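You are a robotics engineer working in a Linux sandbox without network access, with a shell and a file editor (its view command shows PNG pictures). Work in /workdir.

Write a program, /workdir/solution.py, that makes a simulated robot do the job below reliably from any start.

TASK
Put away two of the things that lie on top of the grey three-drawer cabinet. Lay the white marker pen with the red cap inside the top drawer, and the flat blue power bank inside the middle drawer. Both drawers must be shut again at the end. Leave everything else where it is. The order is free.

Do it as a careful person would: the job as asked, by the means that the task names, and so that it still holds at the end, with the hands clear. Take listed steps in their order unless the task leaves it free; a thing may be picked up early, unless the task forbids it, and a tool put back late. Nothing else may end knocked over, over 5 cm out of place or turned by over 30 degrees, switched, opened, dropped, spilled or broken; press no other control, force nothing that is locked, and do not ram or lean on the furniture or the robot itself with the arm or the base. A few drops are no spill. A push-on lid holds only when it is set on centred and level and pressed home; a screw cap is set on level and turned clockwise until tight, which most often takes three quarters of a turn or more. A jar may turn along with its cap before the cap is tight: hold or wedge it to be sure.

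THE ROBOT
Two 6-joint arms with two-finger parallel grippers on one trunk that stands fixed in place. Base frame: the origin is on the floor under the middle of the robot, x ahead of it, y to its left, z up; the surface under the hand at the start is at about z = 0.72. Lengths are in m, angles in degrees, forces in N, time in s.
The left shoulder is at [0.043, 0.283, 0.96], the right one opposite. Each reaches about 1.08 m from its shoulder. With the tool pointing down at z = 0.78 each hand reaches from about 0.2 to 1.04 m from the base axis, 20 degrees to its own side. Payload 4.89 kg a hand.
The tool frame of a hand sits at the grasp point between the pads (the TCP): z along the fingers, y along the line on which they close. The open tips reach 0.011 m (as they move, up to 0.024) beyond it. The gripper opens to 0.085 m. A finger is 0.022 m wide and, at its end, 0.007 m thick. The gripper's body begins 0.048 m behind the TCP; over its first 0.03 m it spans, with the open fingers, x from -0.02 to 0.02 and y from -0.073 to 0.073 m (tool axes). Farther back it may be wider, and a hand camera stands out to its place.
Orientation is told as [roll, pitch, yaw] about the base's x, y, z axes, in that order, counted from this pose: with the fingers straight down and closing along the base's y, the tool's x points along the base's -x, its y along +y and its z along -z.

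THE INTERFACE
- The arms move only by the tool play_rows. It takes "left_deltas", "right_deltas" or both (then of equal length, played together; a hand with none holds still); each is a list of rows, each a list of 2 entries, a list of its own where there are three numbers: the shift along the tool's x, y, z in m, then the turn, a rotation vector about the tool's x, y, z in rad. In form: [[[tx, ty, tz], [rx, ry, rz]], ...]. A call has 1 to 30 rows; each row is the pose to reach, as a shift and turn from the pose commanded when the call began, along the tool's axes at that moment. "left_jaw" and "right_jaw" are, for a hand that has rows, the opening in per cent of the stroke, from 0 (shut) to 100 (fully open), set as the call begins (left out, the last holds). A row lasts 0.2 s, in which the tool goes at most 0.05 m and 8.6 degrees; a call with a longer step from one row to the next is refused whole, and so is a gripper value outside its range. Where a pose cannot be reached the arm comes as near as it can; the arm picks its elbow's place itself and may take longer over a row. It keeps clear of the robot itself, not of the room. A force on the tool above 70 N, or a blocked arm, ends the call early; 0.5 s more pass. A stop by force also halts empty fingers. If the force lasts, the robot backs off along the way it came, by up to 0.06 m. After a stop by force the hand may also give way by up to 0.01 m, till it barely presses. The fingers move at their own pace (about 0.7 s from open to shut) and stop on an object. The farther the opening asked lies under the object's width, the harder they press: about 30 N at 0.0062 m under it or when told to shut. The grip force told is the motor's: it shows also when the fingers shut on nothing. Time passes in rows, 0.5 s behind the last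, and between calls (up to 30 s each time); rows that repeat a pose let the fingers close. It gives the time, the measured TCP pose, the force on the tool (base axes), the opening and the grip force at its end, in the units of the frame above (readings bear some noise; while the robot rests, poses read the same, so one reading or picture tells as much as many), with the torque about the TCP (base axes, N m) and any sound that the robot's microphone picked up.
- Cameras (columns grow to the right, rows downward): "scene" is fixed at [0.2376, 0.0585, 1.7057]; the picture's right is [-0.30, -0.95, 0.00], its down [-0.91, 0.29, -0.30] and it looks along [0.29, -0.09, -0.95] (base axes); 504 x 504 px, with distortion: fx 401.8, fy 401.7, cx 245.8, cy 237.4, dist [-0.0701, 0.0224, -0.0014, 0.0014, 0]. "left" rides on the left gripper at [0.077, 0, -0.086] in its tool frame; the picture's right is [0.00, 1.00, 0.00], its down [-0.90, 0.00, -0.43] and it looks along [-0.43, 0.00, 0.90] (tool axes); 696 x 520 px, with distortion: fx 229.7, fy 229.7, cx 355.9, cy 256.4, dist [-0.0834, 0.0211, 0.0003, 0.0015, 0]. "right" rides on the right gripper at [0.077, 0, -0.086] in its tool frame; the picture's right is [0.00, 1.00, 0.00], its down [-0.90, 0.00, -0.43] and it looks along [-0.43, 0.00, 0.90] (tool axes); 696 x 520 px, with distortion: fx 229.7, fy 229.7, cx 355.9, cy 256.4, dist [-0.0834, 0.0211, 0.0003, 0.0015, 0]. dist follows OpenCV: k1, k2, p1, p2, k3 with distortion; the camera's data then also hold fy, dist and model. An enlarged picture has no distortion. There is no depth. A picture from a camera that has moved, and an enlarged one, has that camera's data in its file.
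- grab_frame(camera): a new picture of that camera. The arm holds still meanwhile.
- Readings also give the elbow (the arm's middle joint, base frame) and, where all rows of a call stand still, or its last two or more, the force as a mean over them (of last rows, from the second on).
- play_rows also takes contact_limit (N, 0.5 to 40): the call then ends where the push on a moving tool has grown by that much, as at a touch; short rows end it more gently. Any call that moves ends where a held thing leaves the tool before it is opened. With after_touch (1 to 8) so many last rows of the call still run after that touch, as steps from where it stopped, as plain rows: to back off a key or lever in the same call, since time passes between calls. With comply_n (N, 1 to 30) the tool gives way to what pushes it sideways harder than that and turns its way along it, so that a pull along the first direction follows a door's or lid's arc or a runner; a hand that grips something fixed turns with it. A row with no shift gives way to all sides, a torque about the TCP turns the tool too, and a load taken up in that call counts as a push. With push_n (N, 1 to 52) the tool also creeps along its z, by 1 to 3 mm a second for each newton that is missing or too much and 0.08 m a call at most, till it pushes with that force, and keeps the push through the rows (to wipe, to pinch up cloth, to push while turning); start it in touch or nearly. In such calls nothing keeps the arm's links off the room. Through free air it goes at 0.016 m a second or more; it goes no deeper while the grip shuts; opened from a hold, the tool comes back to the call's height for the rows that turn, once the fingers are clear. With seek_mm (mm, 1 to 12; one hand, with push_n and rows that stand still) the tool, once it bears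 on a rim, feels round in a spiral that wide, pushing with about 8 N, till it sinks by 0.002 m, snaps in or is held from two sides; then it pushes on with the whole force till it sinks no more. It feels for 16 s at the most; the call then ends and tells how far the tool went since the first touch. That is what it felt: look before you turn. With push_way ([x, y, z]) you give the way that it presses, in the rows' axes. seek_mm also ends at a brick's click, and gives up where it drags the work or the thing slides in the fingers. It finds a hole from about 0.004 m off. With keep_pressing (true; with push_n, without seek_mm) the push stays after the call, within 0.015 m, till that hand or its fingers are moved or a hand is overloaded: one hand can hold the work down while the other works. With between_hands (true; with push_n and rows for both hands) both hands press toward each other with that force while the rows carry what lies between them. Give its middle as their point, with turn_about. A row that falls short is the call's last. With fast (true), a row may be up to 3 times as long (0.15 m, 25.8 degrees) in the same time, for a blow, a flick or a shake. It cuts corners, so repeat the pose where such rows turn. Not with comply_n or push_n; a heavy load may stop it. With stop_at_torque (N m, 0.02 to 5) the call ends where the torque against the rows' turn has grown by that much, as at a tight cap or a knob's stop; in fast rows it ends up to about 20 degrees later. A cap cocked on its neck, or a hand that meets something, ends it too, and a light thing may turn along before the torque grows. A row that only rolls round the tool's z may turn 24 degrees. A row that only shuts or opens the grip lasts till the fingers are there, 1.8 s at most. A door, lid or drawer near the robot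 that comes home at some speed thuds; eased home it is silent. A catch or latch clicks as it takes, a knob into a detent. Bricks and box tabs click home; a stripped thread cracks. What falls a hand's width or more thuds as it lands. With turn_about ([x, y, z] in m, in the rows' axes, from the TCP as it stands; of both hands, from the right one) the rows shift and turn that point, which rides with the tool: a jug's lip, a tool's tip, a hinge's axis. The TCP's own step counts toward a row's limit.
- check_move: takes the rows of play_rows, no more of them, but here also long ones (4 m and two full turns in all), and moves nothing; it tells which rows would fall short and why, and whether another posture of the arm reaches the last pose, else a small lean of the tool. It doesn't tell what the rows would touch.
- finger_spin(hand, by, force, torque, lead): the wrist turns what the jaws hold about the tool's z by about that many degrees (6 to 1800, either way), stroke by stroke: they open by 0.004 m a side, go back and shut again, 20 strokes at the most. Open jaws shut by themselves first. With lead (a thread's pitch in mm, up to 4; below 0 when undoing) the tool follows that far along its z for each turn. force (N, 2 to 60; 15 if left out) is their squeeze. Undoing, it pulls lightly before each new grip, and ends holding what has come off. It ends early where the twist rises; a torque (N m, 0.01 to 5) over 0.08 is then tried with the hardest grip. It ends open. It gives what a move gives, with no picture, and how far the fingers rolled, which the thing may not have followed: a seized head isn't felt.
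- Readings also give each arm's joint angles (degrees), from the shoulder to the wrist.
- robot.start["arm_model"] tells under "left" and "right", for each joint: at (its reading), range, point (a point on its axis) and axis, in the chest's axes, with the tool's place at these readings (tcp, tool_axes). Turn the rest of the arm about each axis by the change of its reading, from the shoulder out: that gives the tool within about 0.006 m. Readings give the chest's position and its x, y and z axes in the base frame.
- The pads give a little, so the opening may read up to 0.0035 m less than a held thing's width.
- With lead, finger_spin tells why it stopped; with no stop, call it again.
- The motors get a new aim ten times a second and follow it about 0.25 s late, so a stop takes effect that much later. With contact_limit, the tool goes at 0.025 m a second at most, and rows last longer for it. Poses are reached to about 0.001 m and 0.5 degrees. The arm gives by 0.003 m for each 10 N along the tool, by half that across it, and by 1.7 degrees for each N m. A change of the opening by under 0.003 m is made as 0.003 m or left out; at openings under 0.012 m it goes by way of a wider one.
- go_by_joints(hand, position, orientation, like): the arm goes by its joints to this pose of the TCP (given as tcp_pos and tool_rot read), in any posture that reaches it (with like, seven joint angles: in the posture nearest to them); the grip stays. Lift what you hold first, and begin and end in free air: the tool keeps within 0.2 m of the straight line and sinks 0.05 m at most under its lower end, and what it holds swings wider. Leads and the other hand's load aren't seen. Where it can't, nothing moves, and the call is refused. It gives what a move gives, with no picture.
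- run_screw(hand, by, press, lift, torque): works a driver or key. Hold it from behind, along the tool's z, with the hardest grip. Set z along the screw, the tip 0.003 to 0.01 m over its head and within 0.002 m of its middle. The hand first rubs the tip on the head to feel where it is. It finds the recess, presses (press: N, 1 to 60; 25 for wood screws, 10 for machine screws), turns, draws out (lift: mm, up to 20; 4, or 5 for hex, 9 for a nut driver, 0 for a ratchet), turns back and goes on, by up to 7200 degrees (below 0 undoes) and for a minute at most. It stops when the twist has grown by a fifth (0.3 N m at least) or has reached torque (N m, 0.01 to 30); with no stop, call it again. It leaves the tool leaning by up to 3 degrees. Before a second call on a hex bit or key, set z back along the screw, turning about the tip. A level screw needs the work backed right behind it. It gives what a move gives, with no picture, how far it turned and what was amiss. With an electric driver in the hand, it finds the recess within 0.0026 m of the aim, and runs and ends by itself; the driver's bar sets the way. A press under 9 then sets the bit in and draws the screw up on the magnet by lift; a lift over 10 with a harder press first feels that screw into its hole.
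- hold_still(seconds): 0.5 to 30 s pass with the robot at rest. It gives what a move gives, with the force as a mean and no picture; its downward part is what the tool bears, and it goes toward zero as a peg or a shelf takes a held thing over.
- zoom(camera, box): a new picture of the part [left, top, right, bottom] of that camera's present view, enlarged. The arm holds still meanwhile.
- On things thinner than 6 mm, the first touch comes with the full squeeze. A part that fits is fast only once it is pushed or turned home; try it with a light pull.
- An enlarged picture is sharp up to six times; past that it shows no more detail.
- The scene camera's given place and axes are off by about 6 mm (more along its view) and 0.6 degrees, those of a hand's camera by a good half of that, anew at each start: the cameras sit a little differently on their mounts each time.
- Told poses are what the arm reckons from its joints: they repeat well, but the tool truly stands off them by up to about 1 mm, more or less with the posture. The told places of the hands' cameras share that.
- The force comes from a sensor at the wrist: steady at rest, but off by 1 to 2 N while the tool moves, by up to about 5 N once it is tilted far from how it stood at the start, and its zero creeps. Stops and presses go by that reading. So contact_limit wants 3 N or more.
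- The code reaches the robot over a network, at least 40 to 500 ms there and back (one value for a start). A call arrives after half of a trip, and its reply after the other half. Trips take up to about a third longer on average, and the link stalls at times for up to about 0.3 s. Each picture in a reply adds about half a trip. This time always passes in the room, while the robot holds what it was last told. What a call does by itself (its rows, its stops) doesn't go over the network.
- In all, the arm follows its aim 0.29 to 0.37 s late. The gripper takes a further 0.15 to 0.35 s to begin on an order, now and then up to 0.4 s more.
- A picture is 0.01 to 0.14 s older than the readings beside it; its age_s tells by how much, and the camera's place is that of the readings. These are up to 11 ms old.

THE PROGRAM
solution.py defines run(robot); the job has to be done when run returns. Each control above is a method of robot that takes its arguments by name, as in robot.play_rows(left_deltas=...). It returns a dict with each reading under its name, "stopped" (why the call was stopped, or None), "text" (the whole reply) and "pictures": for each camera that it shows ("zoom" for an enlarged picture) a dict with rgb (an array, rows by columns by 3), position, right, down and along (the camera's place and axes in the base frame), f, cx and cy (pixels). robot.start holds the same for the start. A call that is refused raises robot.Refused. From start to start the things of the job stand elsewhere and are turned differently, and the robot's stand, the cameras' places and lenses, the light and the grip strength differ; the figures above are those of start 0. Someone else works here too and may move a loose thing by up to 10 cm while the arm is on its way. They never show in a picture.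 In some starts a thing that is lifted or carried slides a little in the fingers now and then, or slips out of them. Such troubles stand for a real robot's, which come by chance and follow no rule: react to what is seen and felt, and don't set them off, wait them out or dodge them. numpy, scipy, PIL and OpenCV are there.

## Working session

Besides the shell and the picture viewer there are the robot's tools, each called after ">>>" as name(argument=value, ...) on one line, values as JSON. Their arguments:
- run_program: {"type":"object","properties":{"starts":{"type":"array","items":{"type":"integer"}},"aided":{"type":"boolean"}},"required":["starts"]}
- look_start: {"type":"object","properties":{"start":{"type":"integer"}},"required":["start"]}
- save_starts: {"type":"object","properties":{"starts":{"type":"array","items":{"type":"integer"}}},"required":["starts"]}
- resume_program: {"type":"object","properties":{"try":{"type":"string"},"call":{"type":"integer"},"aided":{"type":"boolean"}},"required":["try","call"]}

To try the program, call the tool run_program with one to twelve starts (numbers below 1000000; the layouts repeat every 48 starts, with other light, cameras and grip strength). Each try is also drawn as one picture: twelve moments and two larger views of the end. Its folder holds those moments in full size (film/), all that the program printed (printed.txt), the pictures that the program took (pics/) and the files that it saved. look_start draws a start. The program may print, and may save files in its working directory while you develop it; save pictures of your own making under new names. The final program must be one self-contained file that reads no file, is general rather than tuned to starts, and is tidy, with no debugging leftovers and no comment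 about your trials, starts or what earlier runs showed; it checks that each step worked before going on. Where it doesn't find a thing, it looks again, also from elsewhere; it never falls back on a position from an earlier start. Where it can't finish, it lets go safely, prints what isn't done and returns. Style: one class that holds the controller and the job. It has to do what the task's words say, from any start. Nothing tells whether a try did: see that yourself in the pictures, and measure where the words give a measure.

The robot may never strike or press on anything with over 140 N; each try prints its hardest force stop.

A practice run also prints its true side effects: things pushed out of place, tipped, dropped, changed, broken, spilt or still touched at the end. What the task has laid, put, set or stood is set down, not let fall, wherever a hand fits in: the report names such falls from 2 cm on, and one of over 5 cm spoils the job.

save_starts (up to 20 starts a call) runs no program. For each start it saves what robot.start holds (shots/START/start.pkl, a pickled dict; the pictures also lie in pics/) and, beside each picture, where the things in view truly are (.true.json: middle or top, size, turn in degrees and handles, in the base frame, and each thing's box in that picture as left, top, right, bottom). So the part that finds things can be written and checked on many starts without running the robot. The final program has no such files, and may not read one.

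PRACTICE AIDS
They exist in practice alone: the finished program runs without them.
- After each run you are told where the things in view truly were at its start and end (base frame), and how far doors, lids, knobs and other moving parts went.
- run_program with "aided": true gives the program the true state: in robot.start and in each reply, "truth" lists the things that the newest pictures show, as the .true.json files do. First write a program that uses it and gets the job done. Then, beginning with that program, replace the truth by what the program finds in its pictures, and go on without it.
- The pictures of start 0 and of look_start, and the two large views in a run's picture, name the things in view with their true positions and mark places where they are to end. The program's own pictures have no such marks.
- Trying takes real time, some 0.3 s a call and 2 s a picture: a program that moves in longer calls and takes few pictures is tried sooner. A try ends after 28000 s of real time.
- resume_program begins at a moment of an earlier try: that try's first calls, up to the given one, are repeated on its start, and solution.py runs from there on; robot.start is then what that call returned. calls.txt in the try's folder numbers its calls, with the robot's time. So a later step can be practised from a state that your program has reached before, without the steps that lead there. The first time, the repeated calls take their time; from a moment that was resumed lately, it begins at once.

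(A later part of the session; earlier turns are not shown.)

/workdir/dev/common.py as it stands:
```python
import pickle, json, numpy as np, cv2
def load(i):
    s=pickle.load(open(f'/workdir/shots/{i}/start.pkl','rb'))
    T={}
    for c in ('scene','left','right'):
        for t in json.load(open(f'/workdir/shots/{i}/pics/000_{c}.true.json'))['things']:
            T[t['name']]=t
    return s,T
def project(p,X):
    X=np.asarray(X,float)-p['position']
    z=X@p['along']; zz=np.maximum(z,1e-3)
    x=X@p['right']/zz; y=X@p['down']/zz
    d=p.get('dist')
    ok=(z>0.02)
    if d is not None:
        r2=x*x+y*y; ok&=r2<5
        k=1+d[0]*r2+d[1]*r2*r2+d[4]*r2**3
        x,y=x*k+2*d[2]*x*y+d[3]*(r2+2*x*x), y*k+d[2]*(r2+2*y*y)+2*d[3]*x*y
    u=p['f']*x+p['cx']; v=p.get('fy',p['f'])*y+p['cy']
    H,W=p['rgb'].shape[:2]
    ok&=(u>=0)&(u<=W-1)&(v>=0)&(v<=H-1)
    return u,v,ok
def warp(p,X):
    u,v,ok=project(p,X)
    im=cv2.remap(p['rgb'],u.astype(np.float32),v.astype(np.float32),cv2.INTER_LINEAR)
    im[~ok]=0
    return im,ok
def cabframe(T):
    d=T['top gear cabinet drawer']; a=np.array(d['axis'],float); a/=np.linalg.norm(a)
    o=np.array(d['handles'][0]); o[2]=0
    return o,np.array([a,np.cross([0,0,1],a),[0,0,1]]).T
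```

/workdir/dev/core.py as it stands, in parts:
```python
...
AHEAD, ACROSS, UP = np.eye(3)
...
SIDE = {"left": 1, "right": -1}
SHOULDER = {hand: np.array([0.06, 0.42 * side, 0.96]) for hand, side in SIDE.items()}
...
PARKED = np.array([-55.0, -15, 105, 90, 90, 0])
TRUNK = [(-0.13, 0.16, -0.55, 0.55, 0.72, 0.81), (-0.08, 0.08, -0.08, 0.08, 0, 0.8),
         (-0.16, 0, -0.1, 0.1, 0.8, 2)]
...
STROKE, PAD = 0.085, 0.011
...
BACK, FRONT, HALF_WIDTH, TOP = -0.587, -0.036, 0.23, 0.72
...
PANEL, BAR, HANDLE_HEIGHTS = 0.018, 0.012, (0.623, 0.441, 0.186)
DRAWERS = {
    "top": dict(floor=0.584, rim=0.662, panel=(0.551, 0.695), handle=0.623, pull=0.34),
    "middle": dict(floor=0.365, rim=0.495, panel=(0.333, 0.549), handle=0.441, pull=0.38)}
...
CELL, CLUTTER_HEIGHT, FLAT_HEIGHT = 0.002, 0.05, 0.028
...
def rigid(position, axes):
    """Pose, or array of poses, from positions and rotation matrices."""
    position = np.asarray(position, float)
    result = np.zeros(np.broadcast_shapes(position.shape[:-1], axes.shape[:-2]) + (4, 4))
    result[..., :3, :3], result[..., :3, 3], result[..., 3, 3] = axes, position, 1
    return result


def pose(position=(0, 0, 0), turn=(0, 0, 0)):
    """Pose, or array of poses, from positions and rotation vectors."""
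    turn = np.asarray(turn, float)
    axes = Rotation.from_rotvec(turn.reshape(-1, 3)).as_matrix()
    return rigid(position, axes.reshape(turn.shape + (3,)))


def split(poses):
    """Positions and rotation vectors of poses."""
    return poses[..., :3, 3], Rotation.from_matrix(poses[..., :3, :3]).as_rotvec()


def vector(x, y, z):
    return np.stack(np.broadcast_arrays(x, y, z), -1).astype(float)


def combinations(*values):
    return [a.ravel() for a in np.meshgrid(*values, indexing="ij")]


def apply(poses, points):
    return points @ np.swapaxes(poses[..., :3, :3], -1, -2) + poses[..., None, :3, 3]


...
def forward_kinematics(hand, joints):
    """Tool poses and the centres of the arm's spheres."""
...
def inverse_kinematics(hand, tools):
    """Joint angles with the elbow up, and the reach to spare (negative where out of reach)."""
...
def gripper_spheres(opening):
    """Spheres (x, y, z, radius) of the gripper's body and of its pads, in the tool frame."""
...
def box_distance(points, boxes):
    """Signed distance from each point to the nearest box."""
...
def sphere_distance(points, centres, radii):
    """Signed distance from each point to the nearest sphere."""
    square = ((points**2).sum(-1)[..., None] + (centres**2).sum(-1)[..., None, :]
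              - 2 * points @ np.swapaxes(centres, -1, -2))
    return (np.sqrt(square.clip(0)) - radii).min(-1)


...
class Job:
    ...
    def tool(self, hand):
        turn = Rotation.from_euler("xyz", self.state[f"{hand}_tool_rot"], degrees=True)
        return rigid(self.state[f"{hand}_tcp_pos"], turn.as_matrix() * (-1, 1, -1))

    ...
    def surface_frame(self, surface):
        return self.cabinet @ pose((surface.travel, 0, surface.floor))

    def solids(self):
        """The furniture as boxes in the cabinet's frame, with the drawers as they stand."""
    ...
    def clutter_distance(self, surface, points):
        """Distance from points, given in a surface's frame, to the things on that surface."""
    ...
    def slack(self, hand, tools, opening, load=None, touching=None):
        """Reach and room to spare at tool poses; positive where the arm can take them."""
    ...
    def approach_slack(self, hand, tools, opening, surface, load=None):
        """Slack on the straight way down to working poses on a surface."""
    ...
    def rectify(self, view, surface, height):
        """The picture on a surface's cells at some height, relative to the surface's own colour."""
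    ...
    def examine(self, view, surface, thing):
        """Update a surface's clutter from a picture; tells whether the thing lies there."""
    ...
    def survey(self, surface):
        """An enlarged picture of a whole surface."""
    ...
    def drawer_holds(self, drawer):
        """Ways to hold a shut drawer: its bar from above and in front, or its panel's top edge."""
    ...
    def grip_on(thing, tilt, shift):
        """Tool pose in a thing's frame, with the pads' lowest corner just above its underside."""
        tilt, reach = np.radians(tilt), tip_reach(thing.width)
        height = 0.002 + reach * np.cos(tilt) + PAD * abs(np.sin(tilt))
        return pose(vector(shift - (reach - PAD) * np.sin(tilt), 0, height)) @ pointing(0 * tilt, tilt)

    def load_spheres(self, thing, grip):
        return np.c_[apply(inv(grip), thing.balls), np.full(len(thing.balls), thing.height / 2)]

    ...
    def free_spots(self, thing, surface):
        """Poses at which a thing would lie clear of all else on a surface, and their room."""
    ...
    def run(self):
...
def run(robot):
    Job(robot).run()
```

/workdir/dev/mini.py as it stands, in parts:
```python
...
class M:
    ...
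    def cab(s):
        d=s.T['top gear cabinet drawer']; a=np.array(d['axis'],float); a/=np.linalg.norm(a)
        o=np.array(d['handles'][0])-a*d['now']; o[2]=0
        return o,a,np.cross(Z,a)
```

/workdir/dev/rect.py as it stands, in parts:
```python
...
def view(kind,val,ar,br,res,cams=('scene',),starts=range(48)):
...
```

View /workdir/dev/m.png

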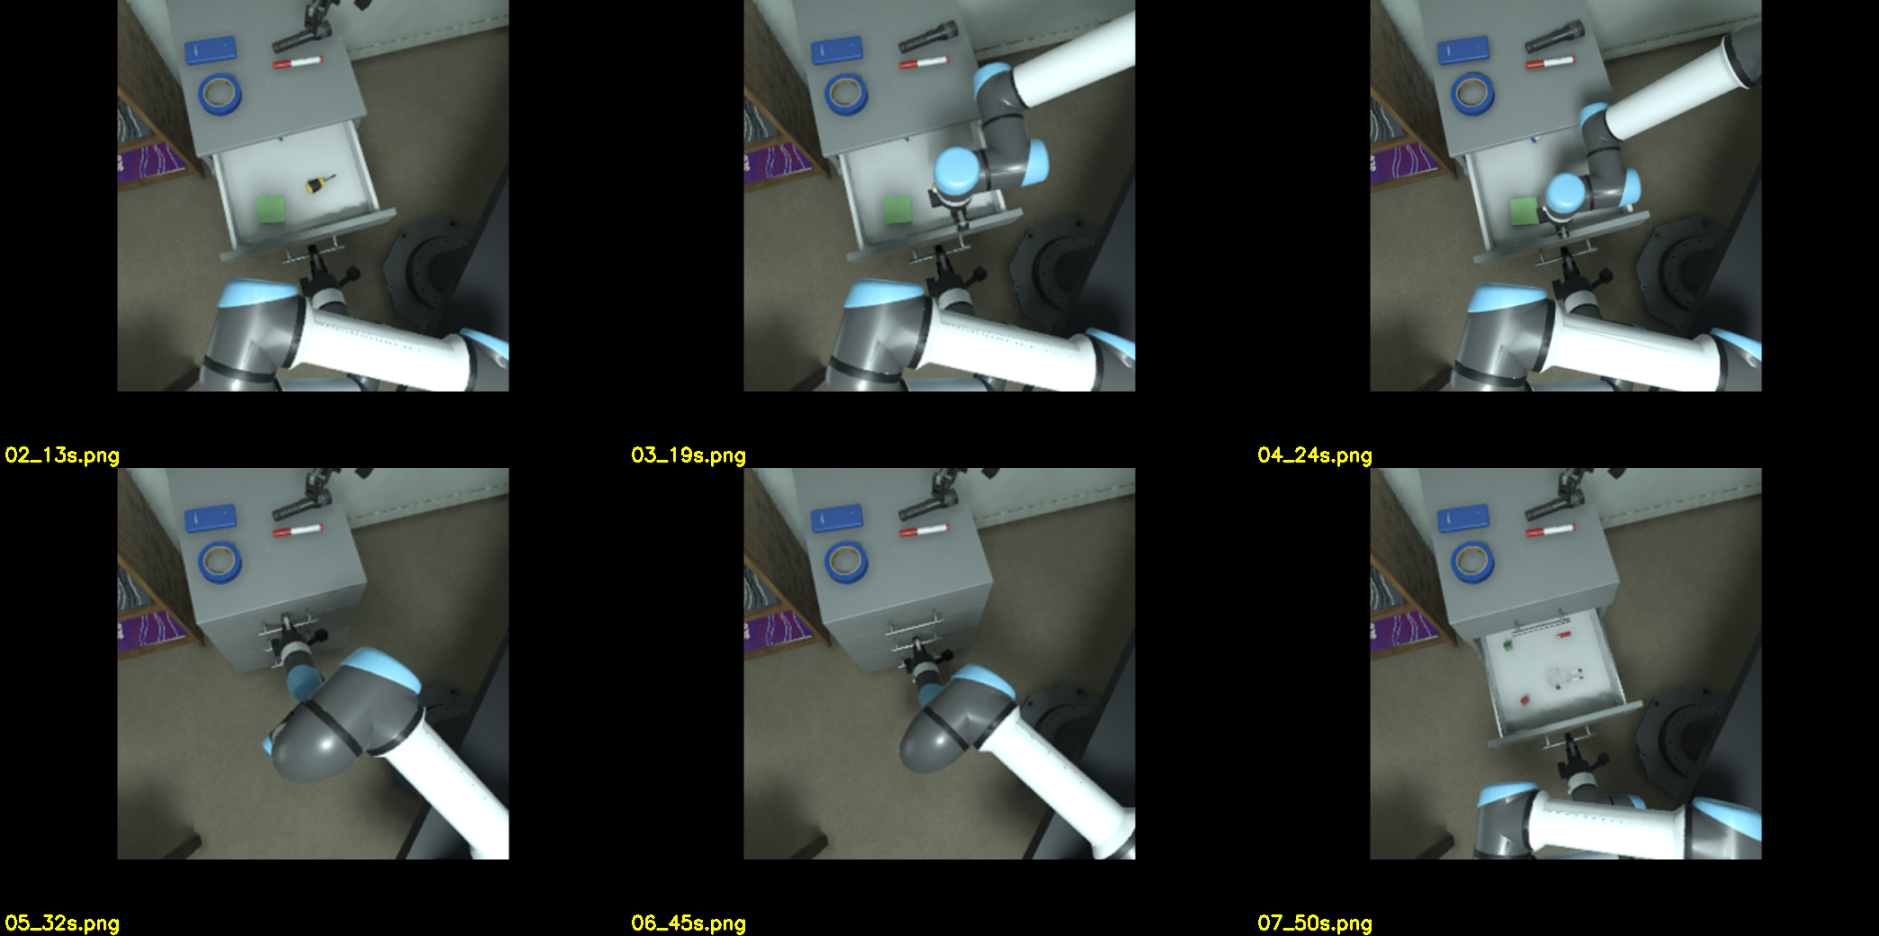

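```bash
cd /workdir/dev; sed -i 's/TRUNK = \[(-0.13, 0.16, -0.55, 0.55, 0.72, 0.81)/TRUNK = [(-0.14, 0.172, -0.56, 0.56, 0.715, 0.815)/' core.py
cat > fake.py <<'E'
import sys,time,traceback,io,contextlib
from core import *
import core
from common import load,cabframe
np.set_printoptions(precision=3,suppress=True,linewidth=200)
INSIDE={'top':[(-.153,-.083,.076,.076,80),(-.191,.075,.1,.036,-75),(-.383,.048,.135,.02,-57)],
 'middle':[(-.162,-.104,.03,.022,-60),(-.365,-.12,.03,.022,10),(-.21,.036,.122,.075,-95),(-.332,.076,.05,.015,-89),(-.43,.11,.05,.015,-60),(-.436,-.06,.085,.03,79)]}
class Fake:
    class Refused(Exception): pass
    def __init__(s,i,jit=0):
        st,T=load(i); s.start=st; s.st=dict(st); o,R=cabframe(T); s.cab=rigid(o,R); s.t=0; s.calls=0; s.pics=0; s.log=[]
        s.T={h:rigid(st[h+'_tcp_pos'],Rotation.from_euler('xyz',st[h+'_tool_rot'],degrees=True).as_matrix()*(-1,1,-1)) for h in SIDE}
        s.w={h:.085 for h in SIDE}; s.held=None; s.travel={'top':0,'middle':0}; s.obj={}
        T.setdefault('masking tape',dict(centre=apply(s.cab,np.array([[-.19,-.13,.73]]))[0],size=[.112,.112,.025],yaw=0))
        for n,t in T.items():
            if 'size' in t and 'yaw' in t and 'centre' in t and t['centre'][2]>.72 and abs((np.array(t['centre'])-o)@R[:,1])<.23:
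                P=inv(s.cab)@pose([*t['centre'][:2],.72],UP*np.radians(t['yaw']+(90 if n=='power bank' else 0))); L=sorted(t['size'][:2])[::-1]
                s.obj[{'marker pen':'marker'}.get(n,n)]=Record(on='T',P=P,L=L)
        if jit:
            rng=np.random.default_rng(jit*100+i)
            for n in('marker','power bank'):
                o_=s.obj[n]; P0=o_.P
                for k in range(200):
                    a=rng.uniform(0,7); o_.P=pose(rng.uniform(.03,.1)*np.array([np.cos(a),np.sin(a),0]))@P0@pose(turn=UP*rng.uniform(-.5,.5))
                    c=apply(o_.P,vector(*combinations(np.linspace(-.5,.5,9)*o_.L[0],np.linspace(-.5,.5,5)*o_.L[1],[0])))
                    if c[:,0].min()>BACK and c[:,0].max()<FRONT and abs(c[:,1]).max()<.23 and all(s.dist(m,c).min()>.012 for m in s.obj if m!=n) and min(norm((s.cab@o_.P)[:2,3]-SHOULDER[h][:2]) for h in SIDE)<1.056: break
                else: o_.P=P0
    def dist(s,n,pts):
        o=s.obj[n]; q=apply(inv(o.P),pts)[...,:2]
        return norm(q,axis=-1)-.056 if n=='masking tape' else norm((abs(q)-np.array(o.L)/2).clip(0),axis=-1)
    def world(s,o): return s.cab@pose(AHEAD*s.travel.get(o.on,0))@o.P
    def play_rows(s,**k):
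        h='left' if 'left_deltas' in k else 'right'; rows=np.array(k[h+'_deltas']); assert 1<=len(rows)<=30,len(rows)
        Ts=s.T[h]@pose(rows[:,0],rows[:,1]); d,a=split(inv(np.r_[s.T[h][None],Ts[:-1]])@Ts)
        assert norm(d,axis=-1).max()<=.05 and norm(a,axis=-1).max()<=np.radians(8.6),(norm(d,axis=-1).max(),norm(a,axis=-1).max())
        s.calls+=1; s.t+=.9+.2*len(rows); stopped=None; loc=(inv(s.cab)@s.T[h])[:3,3]
        if h+'_jaw' in k:
            w=k[h+'_jaw']*.00085
            if w==0 and not s.held:
                for n,D in DRAWERS.items():
                    if np.hypot(loc[0]-s.travel[n],loc[2]-D['handle'])<.02: s.held=('d',n,loc[0]-s.travel[n]); w=BAR; s.log.append(f'{h[0]}:bar')
                    elif np.hypot(loc[0]-s.travel[n]+.045,loc[2]-D['panel'][1])<.02: s.held=('d',n,loc[0]-s.travel[n]); w=PANEL; s.log.append(f'{h[0]}:pan')
                for n in('marker','power bank'):
                    o=s.obj[n]; q=apply(inv(s.world(o)),s.T[h][None,:3,3])[0]
                    if not s.held and abs(q[0])<.07 and abs(q[1])<.02 and 0<q[2]<.035: s.held=('o',n,inv(s.T[h])@s.world(o)); w=.018 if n=='marker' else .068
            elif w>0 and s.held:
                if s.held[0]=='o':
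                    o=s.obj[s.held[1]]; o.P=inv(s.cab)@s.T[h]@s.held[2]; o.on='T' if o.P[2,3]>.7 else 'top' if o.P[2,3]>.5 else 'middle'; o.P[0,3]-=s.travel.get(o.on,0); s.log.append(f'@{o.P[0,3]:.2f},{o.P[1,3]:.2f}')
                else: s.log.append(f'{s.travel[s.held[1]]:.2f}')
                s.held=None
            s.w[h]=w
        q0=inverse_kinematics(h,s.T[h])[0]
        for T in Ts:
            q,sp=inverse_kinematics(h,T); loc=(inv(s.cab)@T)[:3,3]
            if sp<-.003: s.log.append(f'!!reach{sp:.3f}')
            if abs(q-q0).max()>25: s.log.append(f'!!jump{abs(q-q0).max():.0f}')
            q0=q
            if s.held and s.held[0]=='d':
                tr=loc[0]-s.held[2]; s.travel[s.held[1]]=max(tr,0)
                if tr<0: T=pose(s.cab[:3,0]*-tr)@T; stopped='touch'
            elif s.held and 'contact_limit' in k:
                z=(T@s.held[2])[2,3]; fl=.584 if z>.5 else .365
                if z<fl: T=pose(UP*(fl-z))@T; stopped='touch'
            elif s.w[h]==0 and 'contact_limit' in k:
                z=apply(T,np.array([[-PAD,0,.025],[PAD,0,.025]]))[:,2].min()
                if z<.736: T=pose(UP*(.736-z))@T; stopped='touch'
            if 'push_n' in k:
                o=s.obj['power bank']; o.P=pose(s.cab[:3,:3].T@(T-s.T[h])[:3,3])@o.P
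            s.T[h]=T
            if stopped: break
        st=dict(s.st); st['stopped']=stopped; st['text']=''
        for h in SIDE:
            st[h+'_tcp_pos']=s.T[h][:3,3]; st[h+'_tool_rot']=Rotation.from_matrix(s.T[h][:3,:3]*(-1,1,-1)).as_euler('xyz',degrees=True); st[h+'_width']=s.w[h]
            st[h+'_joint angles']=np.insert(inverse_kinematics(h,s.T[h])[0],2,0)
        return st
class FJ(Job):
    def search_cabinet(s): return s.robot.cab
    def search_mount(s,h): return np.zeros(6)
    def fit_outlines(s,r): return 1
    def take_picture(s,c,box=None):
        v=Record(**vars(s.lens[c])); v.told=s.tool(c)@s.mount[c]; s.robot.pics+=1; return v
    def key(s,surf): return 'T' if surf is s.top else surf.name.split()[0]
    def find_clutter(s,view,surf):
        seen=s.rectify(view,surf,.004)[1]; r=s.robot; k=s.key(surf); d=np.ones(seen.shape)
        for n,o in r.obj.items():
            if o.on==k: d=np.minimum(d,r.dist(n,surf.cells))
        for u,v,a,b,y in INSIDE.get(k,[]): d=np.minimum(d,norm((abs(apply(inv(pose((u,v,0),UP*np.radians(y))),surf.cells)[...,:2])-(a/2,b/2)).clip(0),axis=-1))
        if norm(view.told[:3,3]-s.surface_frame(surf)[:3,3])>0 and '-v' in sys.argv: print('  seen',surf.name,seen.mean())
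        return seen,d<.009,d<.003
    def match(s,view,surf,th):
        o=s.robot.obj[th.name]
        if o.on!=s.key(surf): return None
        lie=pose(UP*-surf.floor)@o.P; seen=s.rectify(view,surf,.008)[1]
        idx=((apply(lie,th.balls)[:,:2]-surf.cells[0,0,:2])/CELL).astype(int)
        if seen[idx[:,0],idx[:,1]].mean()<.8: s.robot.log.append('(unseen)'); return None
        return lie
    def transfer(s,th,p,d): s.robot.log.append(f'{p.hand[0]}:{th.name[:3]} t{p.tilt} s{p.shift} o{p.opening:.2f} [{p.score*1e3:.0f},{p.total*1e3:.0f}]'); super().transfer(th,p,d)
    def slide(s,p): s.robot.log.append(f'{p.hand[0]}:SLIDE {norm(p.move):.2f} tilt{np.degrees(np.arccos(-p.tool[2,2])):.0f}'); super().slide(p)
def one(a):
    i,jit=a; r=Fake(i,jit); t=time.time(); buf=io.StringIO()
    with contextlib.redirect_stdout(sys.stdout if '-v' in sys.argv else buf):
        try: FJ(r).run()
        except Exception as e: print('EXC',traceback.format_exc() if not isinstance(e,Trouble) else e)
    ok=r.obj['marker'].on=='top' and r.obj['power bank'].on=='middle' and max(r.travel.values())<.002
    out=list(dict.fromkeys(buf.getvalue().splitlines()))
    return f"{i}/{jit} {'ok' if ok else 'FAIL'} t{r.t:.0f} c{r.calls} p{r.pics} cpu{time.time()-t:.0f} {' '.join(r.log)} {' | '.join(out)}"
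if __name__=='__main__':
    from multiprocessing import Pool
    a=[x for x in sys.argv[1:] if x[0]!='-']; jit=int(a[0]); idx=[int(x) for x in a[1:]] or range(48)
    with Pool(2) as p:
        for l in p.imap(one,[(i,jit) for i in idx]): print(l,flush=True)
E
export OMP_NUM_THREADS=1 OPENBLAS_NUM_THREADS=1; timeout 500 python3 fake.py 0 0 1 16 45
```

```text
0/0 FAIL t168 c63 p20 cpu26 l:bar 0.34 r:mar t0 s0.04 o0.04 [8,37] @-0.27,0.02 l:bar 0.00 l:bar 0.38 Trying again: no way to grip the power bank. | EXC the power bank could not be put away
1/0 FAIL t213 c77 p28 cpu33 l:bar 0.34 r:mar t0 s0.0 o0.04 [12,41] @-0.27,-0.09 l:bar 0.00 l:bar 0.38 (unseen) (unseen) (unseen) (unseen) Trying again: no way to grip the power bank. | EXC the power bank could not be put away
16/0 ok t294 c115 p9 cpu19 r:bar 0.23 r:pan 0.34 l:mar t-40 s-0.02 o0.06 [-1,25] @-0.27,-0.03 l:pan 0.08 l:bar 0.00 l:bar 0.27 l:pan 0.38 l:SLIDE 0.19 tilt48 l:pow t-10 s0 o0.09 [11,21] @-0.27,-0.10 l:pan 0.10 l:bar 0.00 
45/0 FAIL t92 c33 p4 cpu5 r:bar 0.34 r:mar t0 s0.0 o0.04 [12,40] @-0.26,-0.03 r:bar 0.00 EXC the middle drawer could not be moved
```

```bash
cd /workdir/dev; cat > t2.py <<'E'
from fake import *
for i in (0,1,3,19,29,45):
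  r=Fake(i); j=FJ(r); j.cabinet=r.cab; d=j.drawers['middle']; th=j.things[1]
  for tr in (.38,.42):
    d.travel=r.travel['middle']=tr
    v=j.survey(d); j.examine(v,d,th); sp,rm=j.free_spots(th,d)
    if i==0: print(len(sp),rm.max(),np.percentile(rm,[10,50,90]),j.rectify(v,d,0)[1].mean()); cv2.imwrite('m.png',cv2.resize(d.clutter.astype(np.uint8)*255,None,fx=3,fy=3))
    for h in SIDE:
        out=[]
        for t in TILTS:
            g=j.grip_on(th,t,0); tools=j.surface_frame(d)@sp@g; L=j.load_spheres(th,g)
            s=j.approach_slack(h,tools,.084,d,L); k=s.argmax(); out.append(f'{t}:{s.max()*1e3:.0f}({inverse_kinematics(h,tools)[1].max()*1e3:.0f})')
        print(i,tr,h,' '.join(out))
E
python3 t2.py
```

```text
324 0.020739695746336228 [0.004 0.009 0.016] 0.7390325948265862
0 0.38 left -47:-2(79) -40:-2(85) -30:-0(89) -20:3(90) -10:7(87) 0:6(81) 10:5(87) 20:2(87) 30:-1(86)
0 0.38 right -47:-3(41) -40:-2(48) -30:-2(65) -20:-3(76) -10:-3(81) 0:-4(80) 10:-5(75) 20:-3(65) 30:-4(56)
331 0.020739695746336228 [0.004 0.008 0.016] 0.8279317944553997
0 0.42 left -47:-2(81) -40:0(86) -30:1(89) -20:3(88) -10:7(86) 0:6(83) 10:5(86) 20:4(85) 30:-1(86)
0 0.42 right -47:-2(46) -40:-2(53) -30:0(63) -20:0(74) -10:-3(80) 0:-4(79) 10:-3(75) 20:0(68) 30:-2(63)
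1 0.38 left -47:-2(81) -40:-2(85) -30:0(87) -20:3(87) -10:7(87) 0:6(84) 10:5(87) 20:2(86) 30:-1(82)
1 0.38 right -47:-2(50) -40:-2(59) -30:-2(74) -20:-2(82) -10:-2(85) 0:-2(82) 10:-2(76) 20:-3(69) 30:-2(63)
1 0.42 left -47:-2(80) -40:0(84) -30:1(87) -20:3(90) -10:7(89) 0:6(84) 10:5(88) 20:4(88) 30:-1(85)
1 0.42 right -47:-3(50) -40:-2(57) -30:0(71) -20:0(80) -10:-4(84) 0:-5(82) 10:-6(77) 20:0(73) 30:-2(67)
3 0.38 left -47:-2(82) -40:-2(85) -30:-0(87) -20:5(90) -10:7(89) 0:6(84) 10:5(88) 20:2(88) 30:-1(85)
3 0.38 right -47:-3(39) -40:-3(47) -30:-2(57) -20:-2(70) -10:-2(76) 0:-9(77) 10:-2(73) 20:-2(64) 30:-2(55)
3 0.42 left -47:-2(81) -40:1(84) -30:1(89) -20:5(92) -10:7(90) 0:6(84) 10:5(88) 20:4(89) 30:-1(86)
3 0.42 right -47:-4(42) -40:-2(50) -30:-3(59) -20:-3(66) -10:-3(73) 0:-12(75) 10:-2(72) 20:-3(65) 30:-5(59)
19 0.38 left -47:-2(77) -40:-2(81) -30:2(86) -20:3(87) -10:7(86) 0:6(83) 10:5(86) 20:2(87) 30:-1(86)
19 0.38 right -47:-3(73) -40:-3(82) -30:0(90) -20:-2(93) -10:-13(90) 0:-14(84) 10:-15(83) 20:-2(80) 30:-3(75)
19 0.42 left -47:-2(78) -40:1(82) -30:2(85) -20:3(86) -10:7(85) 0:6(82) 10:5(85) 20:4(86) 30:4(85)
19 0.42 right -47:-3(72) -40:-3(81) -30:0(89) -20:5(92) -10:-2(90) 0:-12(84) 10:-2(86) 20:0(84) 30:-2(79)
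29 0.38 left -47:-6(62) -40:-7(67) -30:2(73) -20:5(77) -10:7(79) 0:6(78) 10:5(79) 20:3(77) 30:-1(73)
29 0.38 right -47:-3(79) -40:-3(86) -30:0(91) -20:5(92) -10:2(90) 0:-6(83) 10:2(84) 20:2(82) 30:-1(78)
29 0.42 left -47:-6(66) -40:-2(71) -30:2(77) -20:4(81) -10:7(82) 0:6(82) 10:5(82) 20:4(81) 30:4(77)
29 0.42 right -47:-3(80) -40:-3(86) -30:0(92) -20:5(92) -10:7(90) 0:6(83) 10:3(85) 20:3(83) 30:4(80)
45 0.38 left -47:-3(53) -40:-3(61) -30:-5(70) -20:-4(76) -10:-5(78) 0:-12(77) 10:-5(78) 20:-4(76) 30:-5(70)
45 0.38 right -47:-3(79) -40:-5(86) -30:-2(92) -20:-9(93) -10:-10(90) 0:-3(84) 10:-6(88) 20:-8(89) 30:-7(86)
45 0.42 left -47:-3(60) -40:-4(68) -30:-3(76) -20:1(81) -10:-0(83) 0:-1(81) 10:2(83) 20:0(81) 30:-3(76)
45 0.42 right -47:-3(77) -40:-3(84) -30:0(90) -20:-2(93) -10:-12(90) 0:-13(84) 10:-14(88) 20:-2(89) 30:-3(88)
```

```bash
cd /workdir/dev; cat > why.py <<'E'
from fake import *
def why(self,hand,tool,opening,load=None,touching=None,other=PARKED):
    joints,sp=inverse_kinematics(hand,tool)
    tools, links = forward_kinematics(hand, joints); body,pads=gripper_spheres(opening)
    spheres = np.concatenate([body, pads] + ([] if load is None else [load]))
    c=np.concatenate([links, apply(tools, spheres[:, :3])], -2); nl=len(LINKS)
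    names=[f'L{i}' for i in range(nl)]+[f'B{i}' for i in range(len(body))]+[f'P{i}' for i in range(len(pads))]+['load']*40
    radii = np.r_[LINKS[:, 5] + ARM_MARGIN, spheres[:, 3] + HAND_MARGIN]; out=[(sp,'ik')]
    def add(d,n,lo=0,hi=None):
        g=(d-radii)[lo:hi]; out.append((g.min(),f'{n}/{names[g.argmin()+lo]}'))
    for k,b in enumerate(self.solids()): add(box_distance(apply(inv(self.cabinet),c),[b]),f'box{k}',0,nl+len(body) if touching else None)
    if touching: add(self.clutter_distance(touching, apply(inv(self.surface_frame(touching)), c)),'clutter')
    add(box_distance(c,TRUNK),'trunk')
    add(sphere_distance(c,links[:INNER_LINKS],LINKS[:INNER_LINKS,5]+ARM_MARGIN),'self',nl)
    idle = "left" if hand == "right" else "right"; it,il=forward_kinematics(idle,other)
    add(sphere_distance(c,np.vstack([il, SHOULDER[idle], apply(it, UP * [[-0.09], [-0.02]])]),np.r_[LINKS[:, 5], 0.09, 0.11, 0.08]),'idle')
    return f'{joints.round()} '+' '.join(f'{n}:{g*1e3:.0f}' for g,n in sorted(out)[:4])
if __name__=='__main__':
    r=Fake(45); j=FJ(r); j.cabinet=r.cab; d=j.drawers['middle']; th=j.things[1]
    tools,w,a=j.drawer_holds(d)
    for h in SIDE:
        s=np.minimum(j.slack(h,tools,.04,touching=d),j.slack(h,tools@pose(UP*-.07),.04))
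        for k in np.argsort(-s)[:4]: print(h,k,s[k],why(j,h,tools[k],.04,None,d),'|',why(j,h,tools[k]@pose(UP*-.07),.04))
    for i in (45,1):
      r=Fake(i); j=FJ(r); j.cabinet=r.cab; d=j.drawers['middle']; th=j.things[1]
      d.travel=r.travel['middle']=.42
      v=j.survey(d); j.examine(v,d,th)
      for h in SIDE:
        for t in (-30,-20,0,20):
          for yaw in (0,np.pi):
            g=j.grip_on(th,t,0); print(i,h,t,round(yaw),why(j,h,j.surface_frame(d)@pose((-.268,-.095,0),UP*yaw)@g,.084,j.load_spheres(th,g),d))
E
python3 why.py
```

```text
left 25 -0.002449696809656288 [ 54. 111.  27. 190.  93.  65.] trunk/L5:-66 ik:-2 box0/B5:14 box6/B8:28 | [ 54.  97.  55. 204.  93.  66.] trunk/L5:19 ik:38 box6/P7:40 box0/P2:47
left 16 -0.002449696809656288 [  54.  111.   27.  190.   93. -115.] trunk/L5:-66 ik:-2 box0/B8:14 box6/B5:28 | [  54.   97.   55.  204.   93. -114.] trunk/L5:19 ik:38 box6/P0:40 box0/P5:47
left 6 -0.002515797317028043 [  47.  102.   30.  160.   67. -127.] trunk/L4:-3 box0/B8:8 ik:23 box6/B8:31 | [  45.   89.   53.  168.   66. -129.] box5/B9:25 box0/P5:44 box6/P0:50 trunk/L2:56
left 7 -0.002515797317028043 [ 47. 102.  30. 160.  67.  53.] trunk/L4:-3 box0/B5:8 ik:23 box6/B5:31 | [ 45.  89.  53. 168.  66.  51.] box5/B6:25 box0/P0:44 box6/P5:50 trunk/L2:56
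right 37 -0.001116225328267443 [ 13.  92. 104. 204. 146.   1.] self/B2:-1 box5/L14:1 box0/L16:8 box6/B8:30 | [ 21.  83. 110. 189. 146.  15.] self/B2:16 box5/L16:23 ik:41 box6/P2:46
right 6 -0.007940564955566855 [   4.   79.  111.  187.  125. -175.] box5/L16:-36 box0/L16:-36 ik:-8 box6/B8:31 | [   9.   70.  115.  178.  124. -169.] box0/L16:-3 ik:10 box5/B9:25 self/B1:47
right 30 -0.008142198681831359 [ 12. 102. 101. 237. 143. 158.] box0/L16:-8 box5/L12:1 self/B4:8 ik:24 | [ 21.  96. 109. 228. 147. 173.] ik:-2 self/B4:5 box0/L16:32 box6/P5:39
right 23 -0.014751709312200545 [  9.  89. 109. 210. 136.  -2.] box0/L16:-15 box5/L14:-10 self/B2:17 box6/B5:31 | [ 16.  81. 116. 201. 137.   8.] box5/L16:11 box0/L16:25 self/B2:27 box6/P2:47
45 left -30 0 [ 35. 101.  42. 161.  66. 129.] box9/L17:-45 clutter/B8:-11 box10/L18:6 box11/B5:10
45 left -30 3 [ 48. 111.   0.  88. 110. -38.] ik:-98 trunk/L4:-54 clutter/load:-10 box5/L21:19
45 left -20 0 [ 38. 100.  38. 151.  74. 129.] box9/L15:-15 clutter/B8:-8 box11/B5:10 trunk/L3:23
45 left -20 3 [ 46. 111.   0.  97. 104. -42.] ik:-62 trunk/L4:-53 clutter/load:-10 box5/L20:32
45 left 0 0 [ 42. 110.   9. 119.  90. 132.] trunk/L4:-28 clutter/B8:-5 ik:-1 box11/B5:10
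45 left 0 3 [ 42. 110.   9. 119.  90. -48.] trunk/L4:-28 clutter/B5:-5 ik:-1 box11/B8:10
45 left 20 0 [ 46. 111.   0.  97. 104. 138.] ik:-62 trunk/L4:-53 clutter/load:-10 box5/L20:32
45 left 20 3 [ 38. 100.  38. 151.  74. -51.] box9/L15:-15 clutter/B5:-8 box11/B8:10 trunk/L3:23
45 right -30 0 [ 17.  85.  84. 159. 119. -71.] clutter/B8:-11 box11/B5:10 self/B2:32 box9/L20:38
45 right -30 3 [ -9.  85.  95. 175.  60.  80.] box0/L16:-129 box5/L17:-50 clutter/load:-1 box11/B8:10
45 right -20 0 [ 13.  83.  88. 167. 109. -76.] clutter/B8:-8 box5/L16:2 box11/B5:10 box13/B5:41
45 right -20 3 [ -5.  83.  96. 178.  70.  85.] box0/L16:-98 box5/L17:-55 clutter/load:-1 box11/B8:10
45 right 0 0 [  4.  82.  94. 176.  90. -86.] box5/L16:-64 box0/L16:-29 clutter/B8:-5 box11/B5:10
45 right 0 3 [  4.  82.  94. 176.  90.  94.] box5/L16:-64 box0/L16:-29 clutter/B5:-5 box11/B8:10
45 right 20 0 [ -5.  83.  96. 178.  70. -95.] box0/L16:-98 box5/L17:-55 clutter/load:-1 box11/B5:10
45 right 20 3 [ 13.  83.  88. 167. 109. 104.] clutter/B5:-8 box5/L16:2 box11/B8:10 box13/B5:41
1 left -30 0 [  3.  94. 105. 223.  71. 142.] box9/L17:-52 clutter/B8:-11 box10/L18:-5 box11/B5:10
1 left -30 3 [ 19.  82.  80. 135. 103. -23.] box5/L21:-46 box0/L21:-7 clutter/load:-1 box11/B8:10
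1 left -20 0 [  7.  89. 105. 211.  78. 144.] box9/L15:-23 clutter/B8:-8 box11/B5:10 box10/L17:31
1 left -20 3 [ 17.  81.  88. 151.  99. -26.] box5/L20:-6 clutter/load:-1 box11/B8:10 box0/L20:34
1 left 0 0 [ 13.  82. 100. 182.  90. 148.] clutter/B8:-5 box11/B5:10 box9/L16:31 box13/B5:41
1 left 0 3 [ 13.  82. 100. 182.  90. -32.] clutter/B5:-5 box11/B8:10 box9/L16:31 box13/B5:41
1 left 20 0 [ 17.  81.  88. 151.  99. 154.] box5/L20:-6 clutter/load:-1 box11/B5:10 box6/B2:12
1 left 20 3 [  7.  89. 105. 211.  78. -36.] box9/L15:-23 clutter/B5:-8 box11/B8:10 box10/L17:31
1 right -30 0 [ 51.  97.  44. 137. 120. -83.] clutter/B8:-11 box11/B5:10 trunk/L4:26 ik:39
1 right -30 3 [ 32.  93.  54. 140.  61.  76.] box0/L16:-121 box5/L17:-53 clutter/load:-1 box11/B8:10
1 right -20 0 [ 48.  94.  49. 142. 110. -86.] clutter/B8:-8 box11/B5:10 box5/L16:15 box13/B5:41
1 right -20 3 [ 35.  91.  56. 144.  70.  80.] box0/L16:-88 box5/L15:-56 clutter/load:-1 box11/B8:10
1 right 0 0 [ 42.  91.  55. 146.  90. -93.] box5/L16:-58 box0/L16:-16 clutter/B8:-5 box11/B5:10
1 right 0 3 [ 42.  91.  55. 146.  90.  87.] box5/L16:-58 box0/L16:-16 clutter/B5:-5 box11/B8:10
1 right 20 0 [  35.   91.   56.  144.   70. -100.] box0/L16:-88 box5/L15:-56 clutter/load:-1 box11/B5:10
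1 right 20 3 [ 48.  94.  49. 142. 110.  94.] clutter/B5:-8 box11/B8:10 box5/L16:15 box13/B5:41
```

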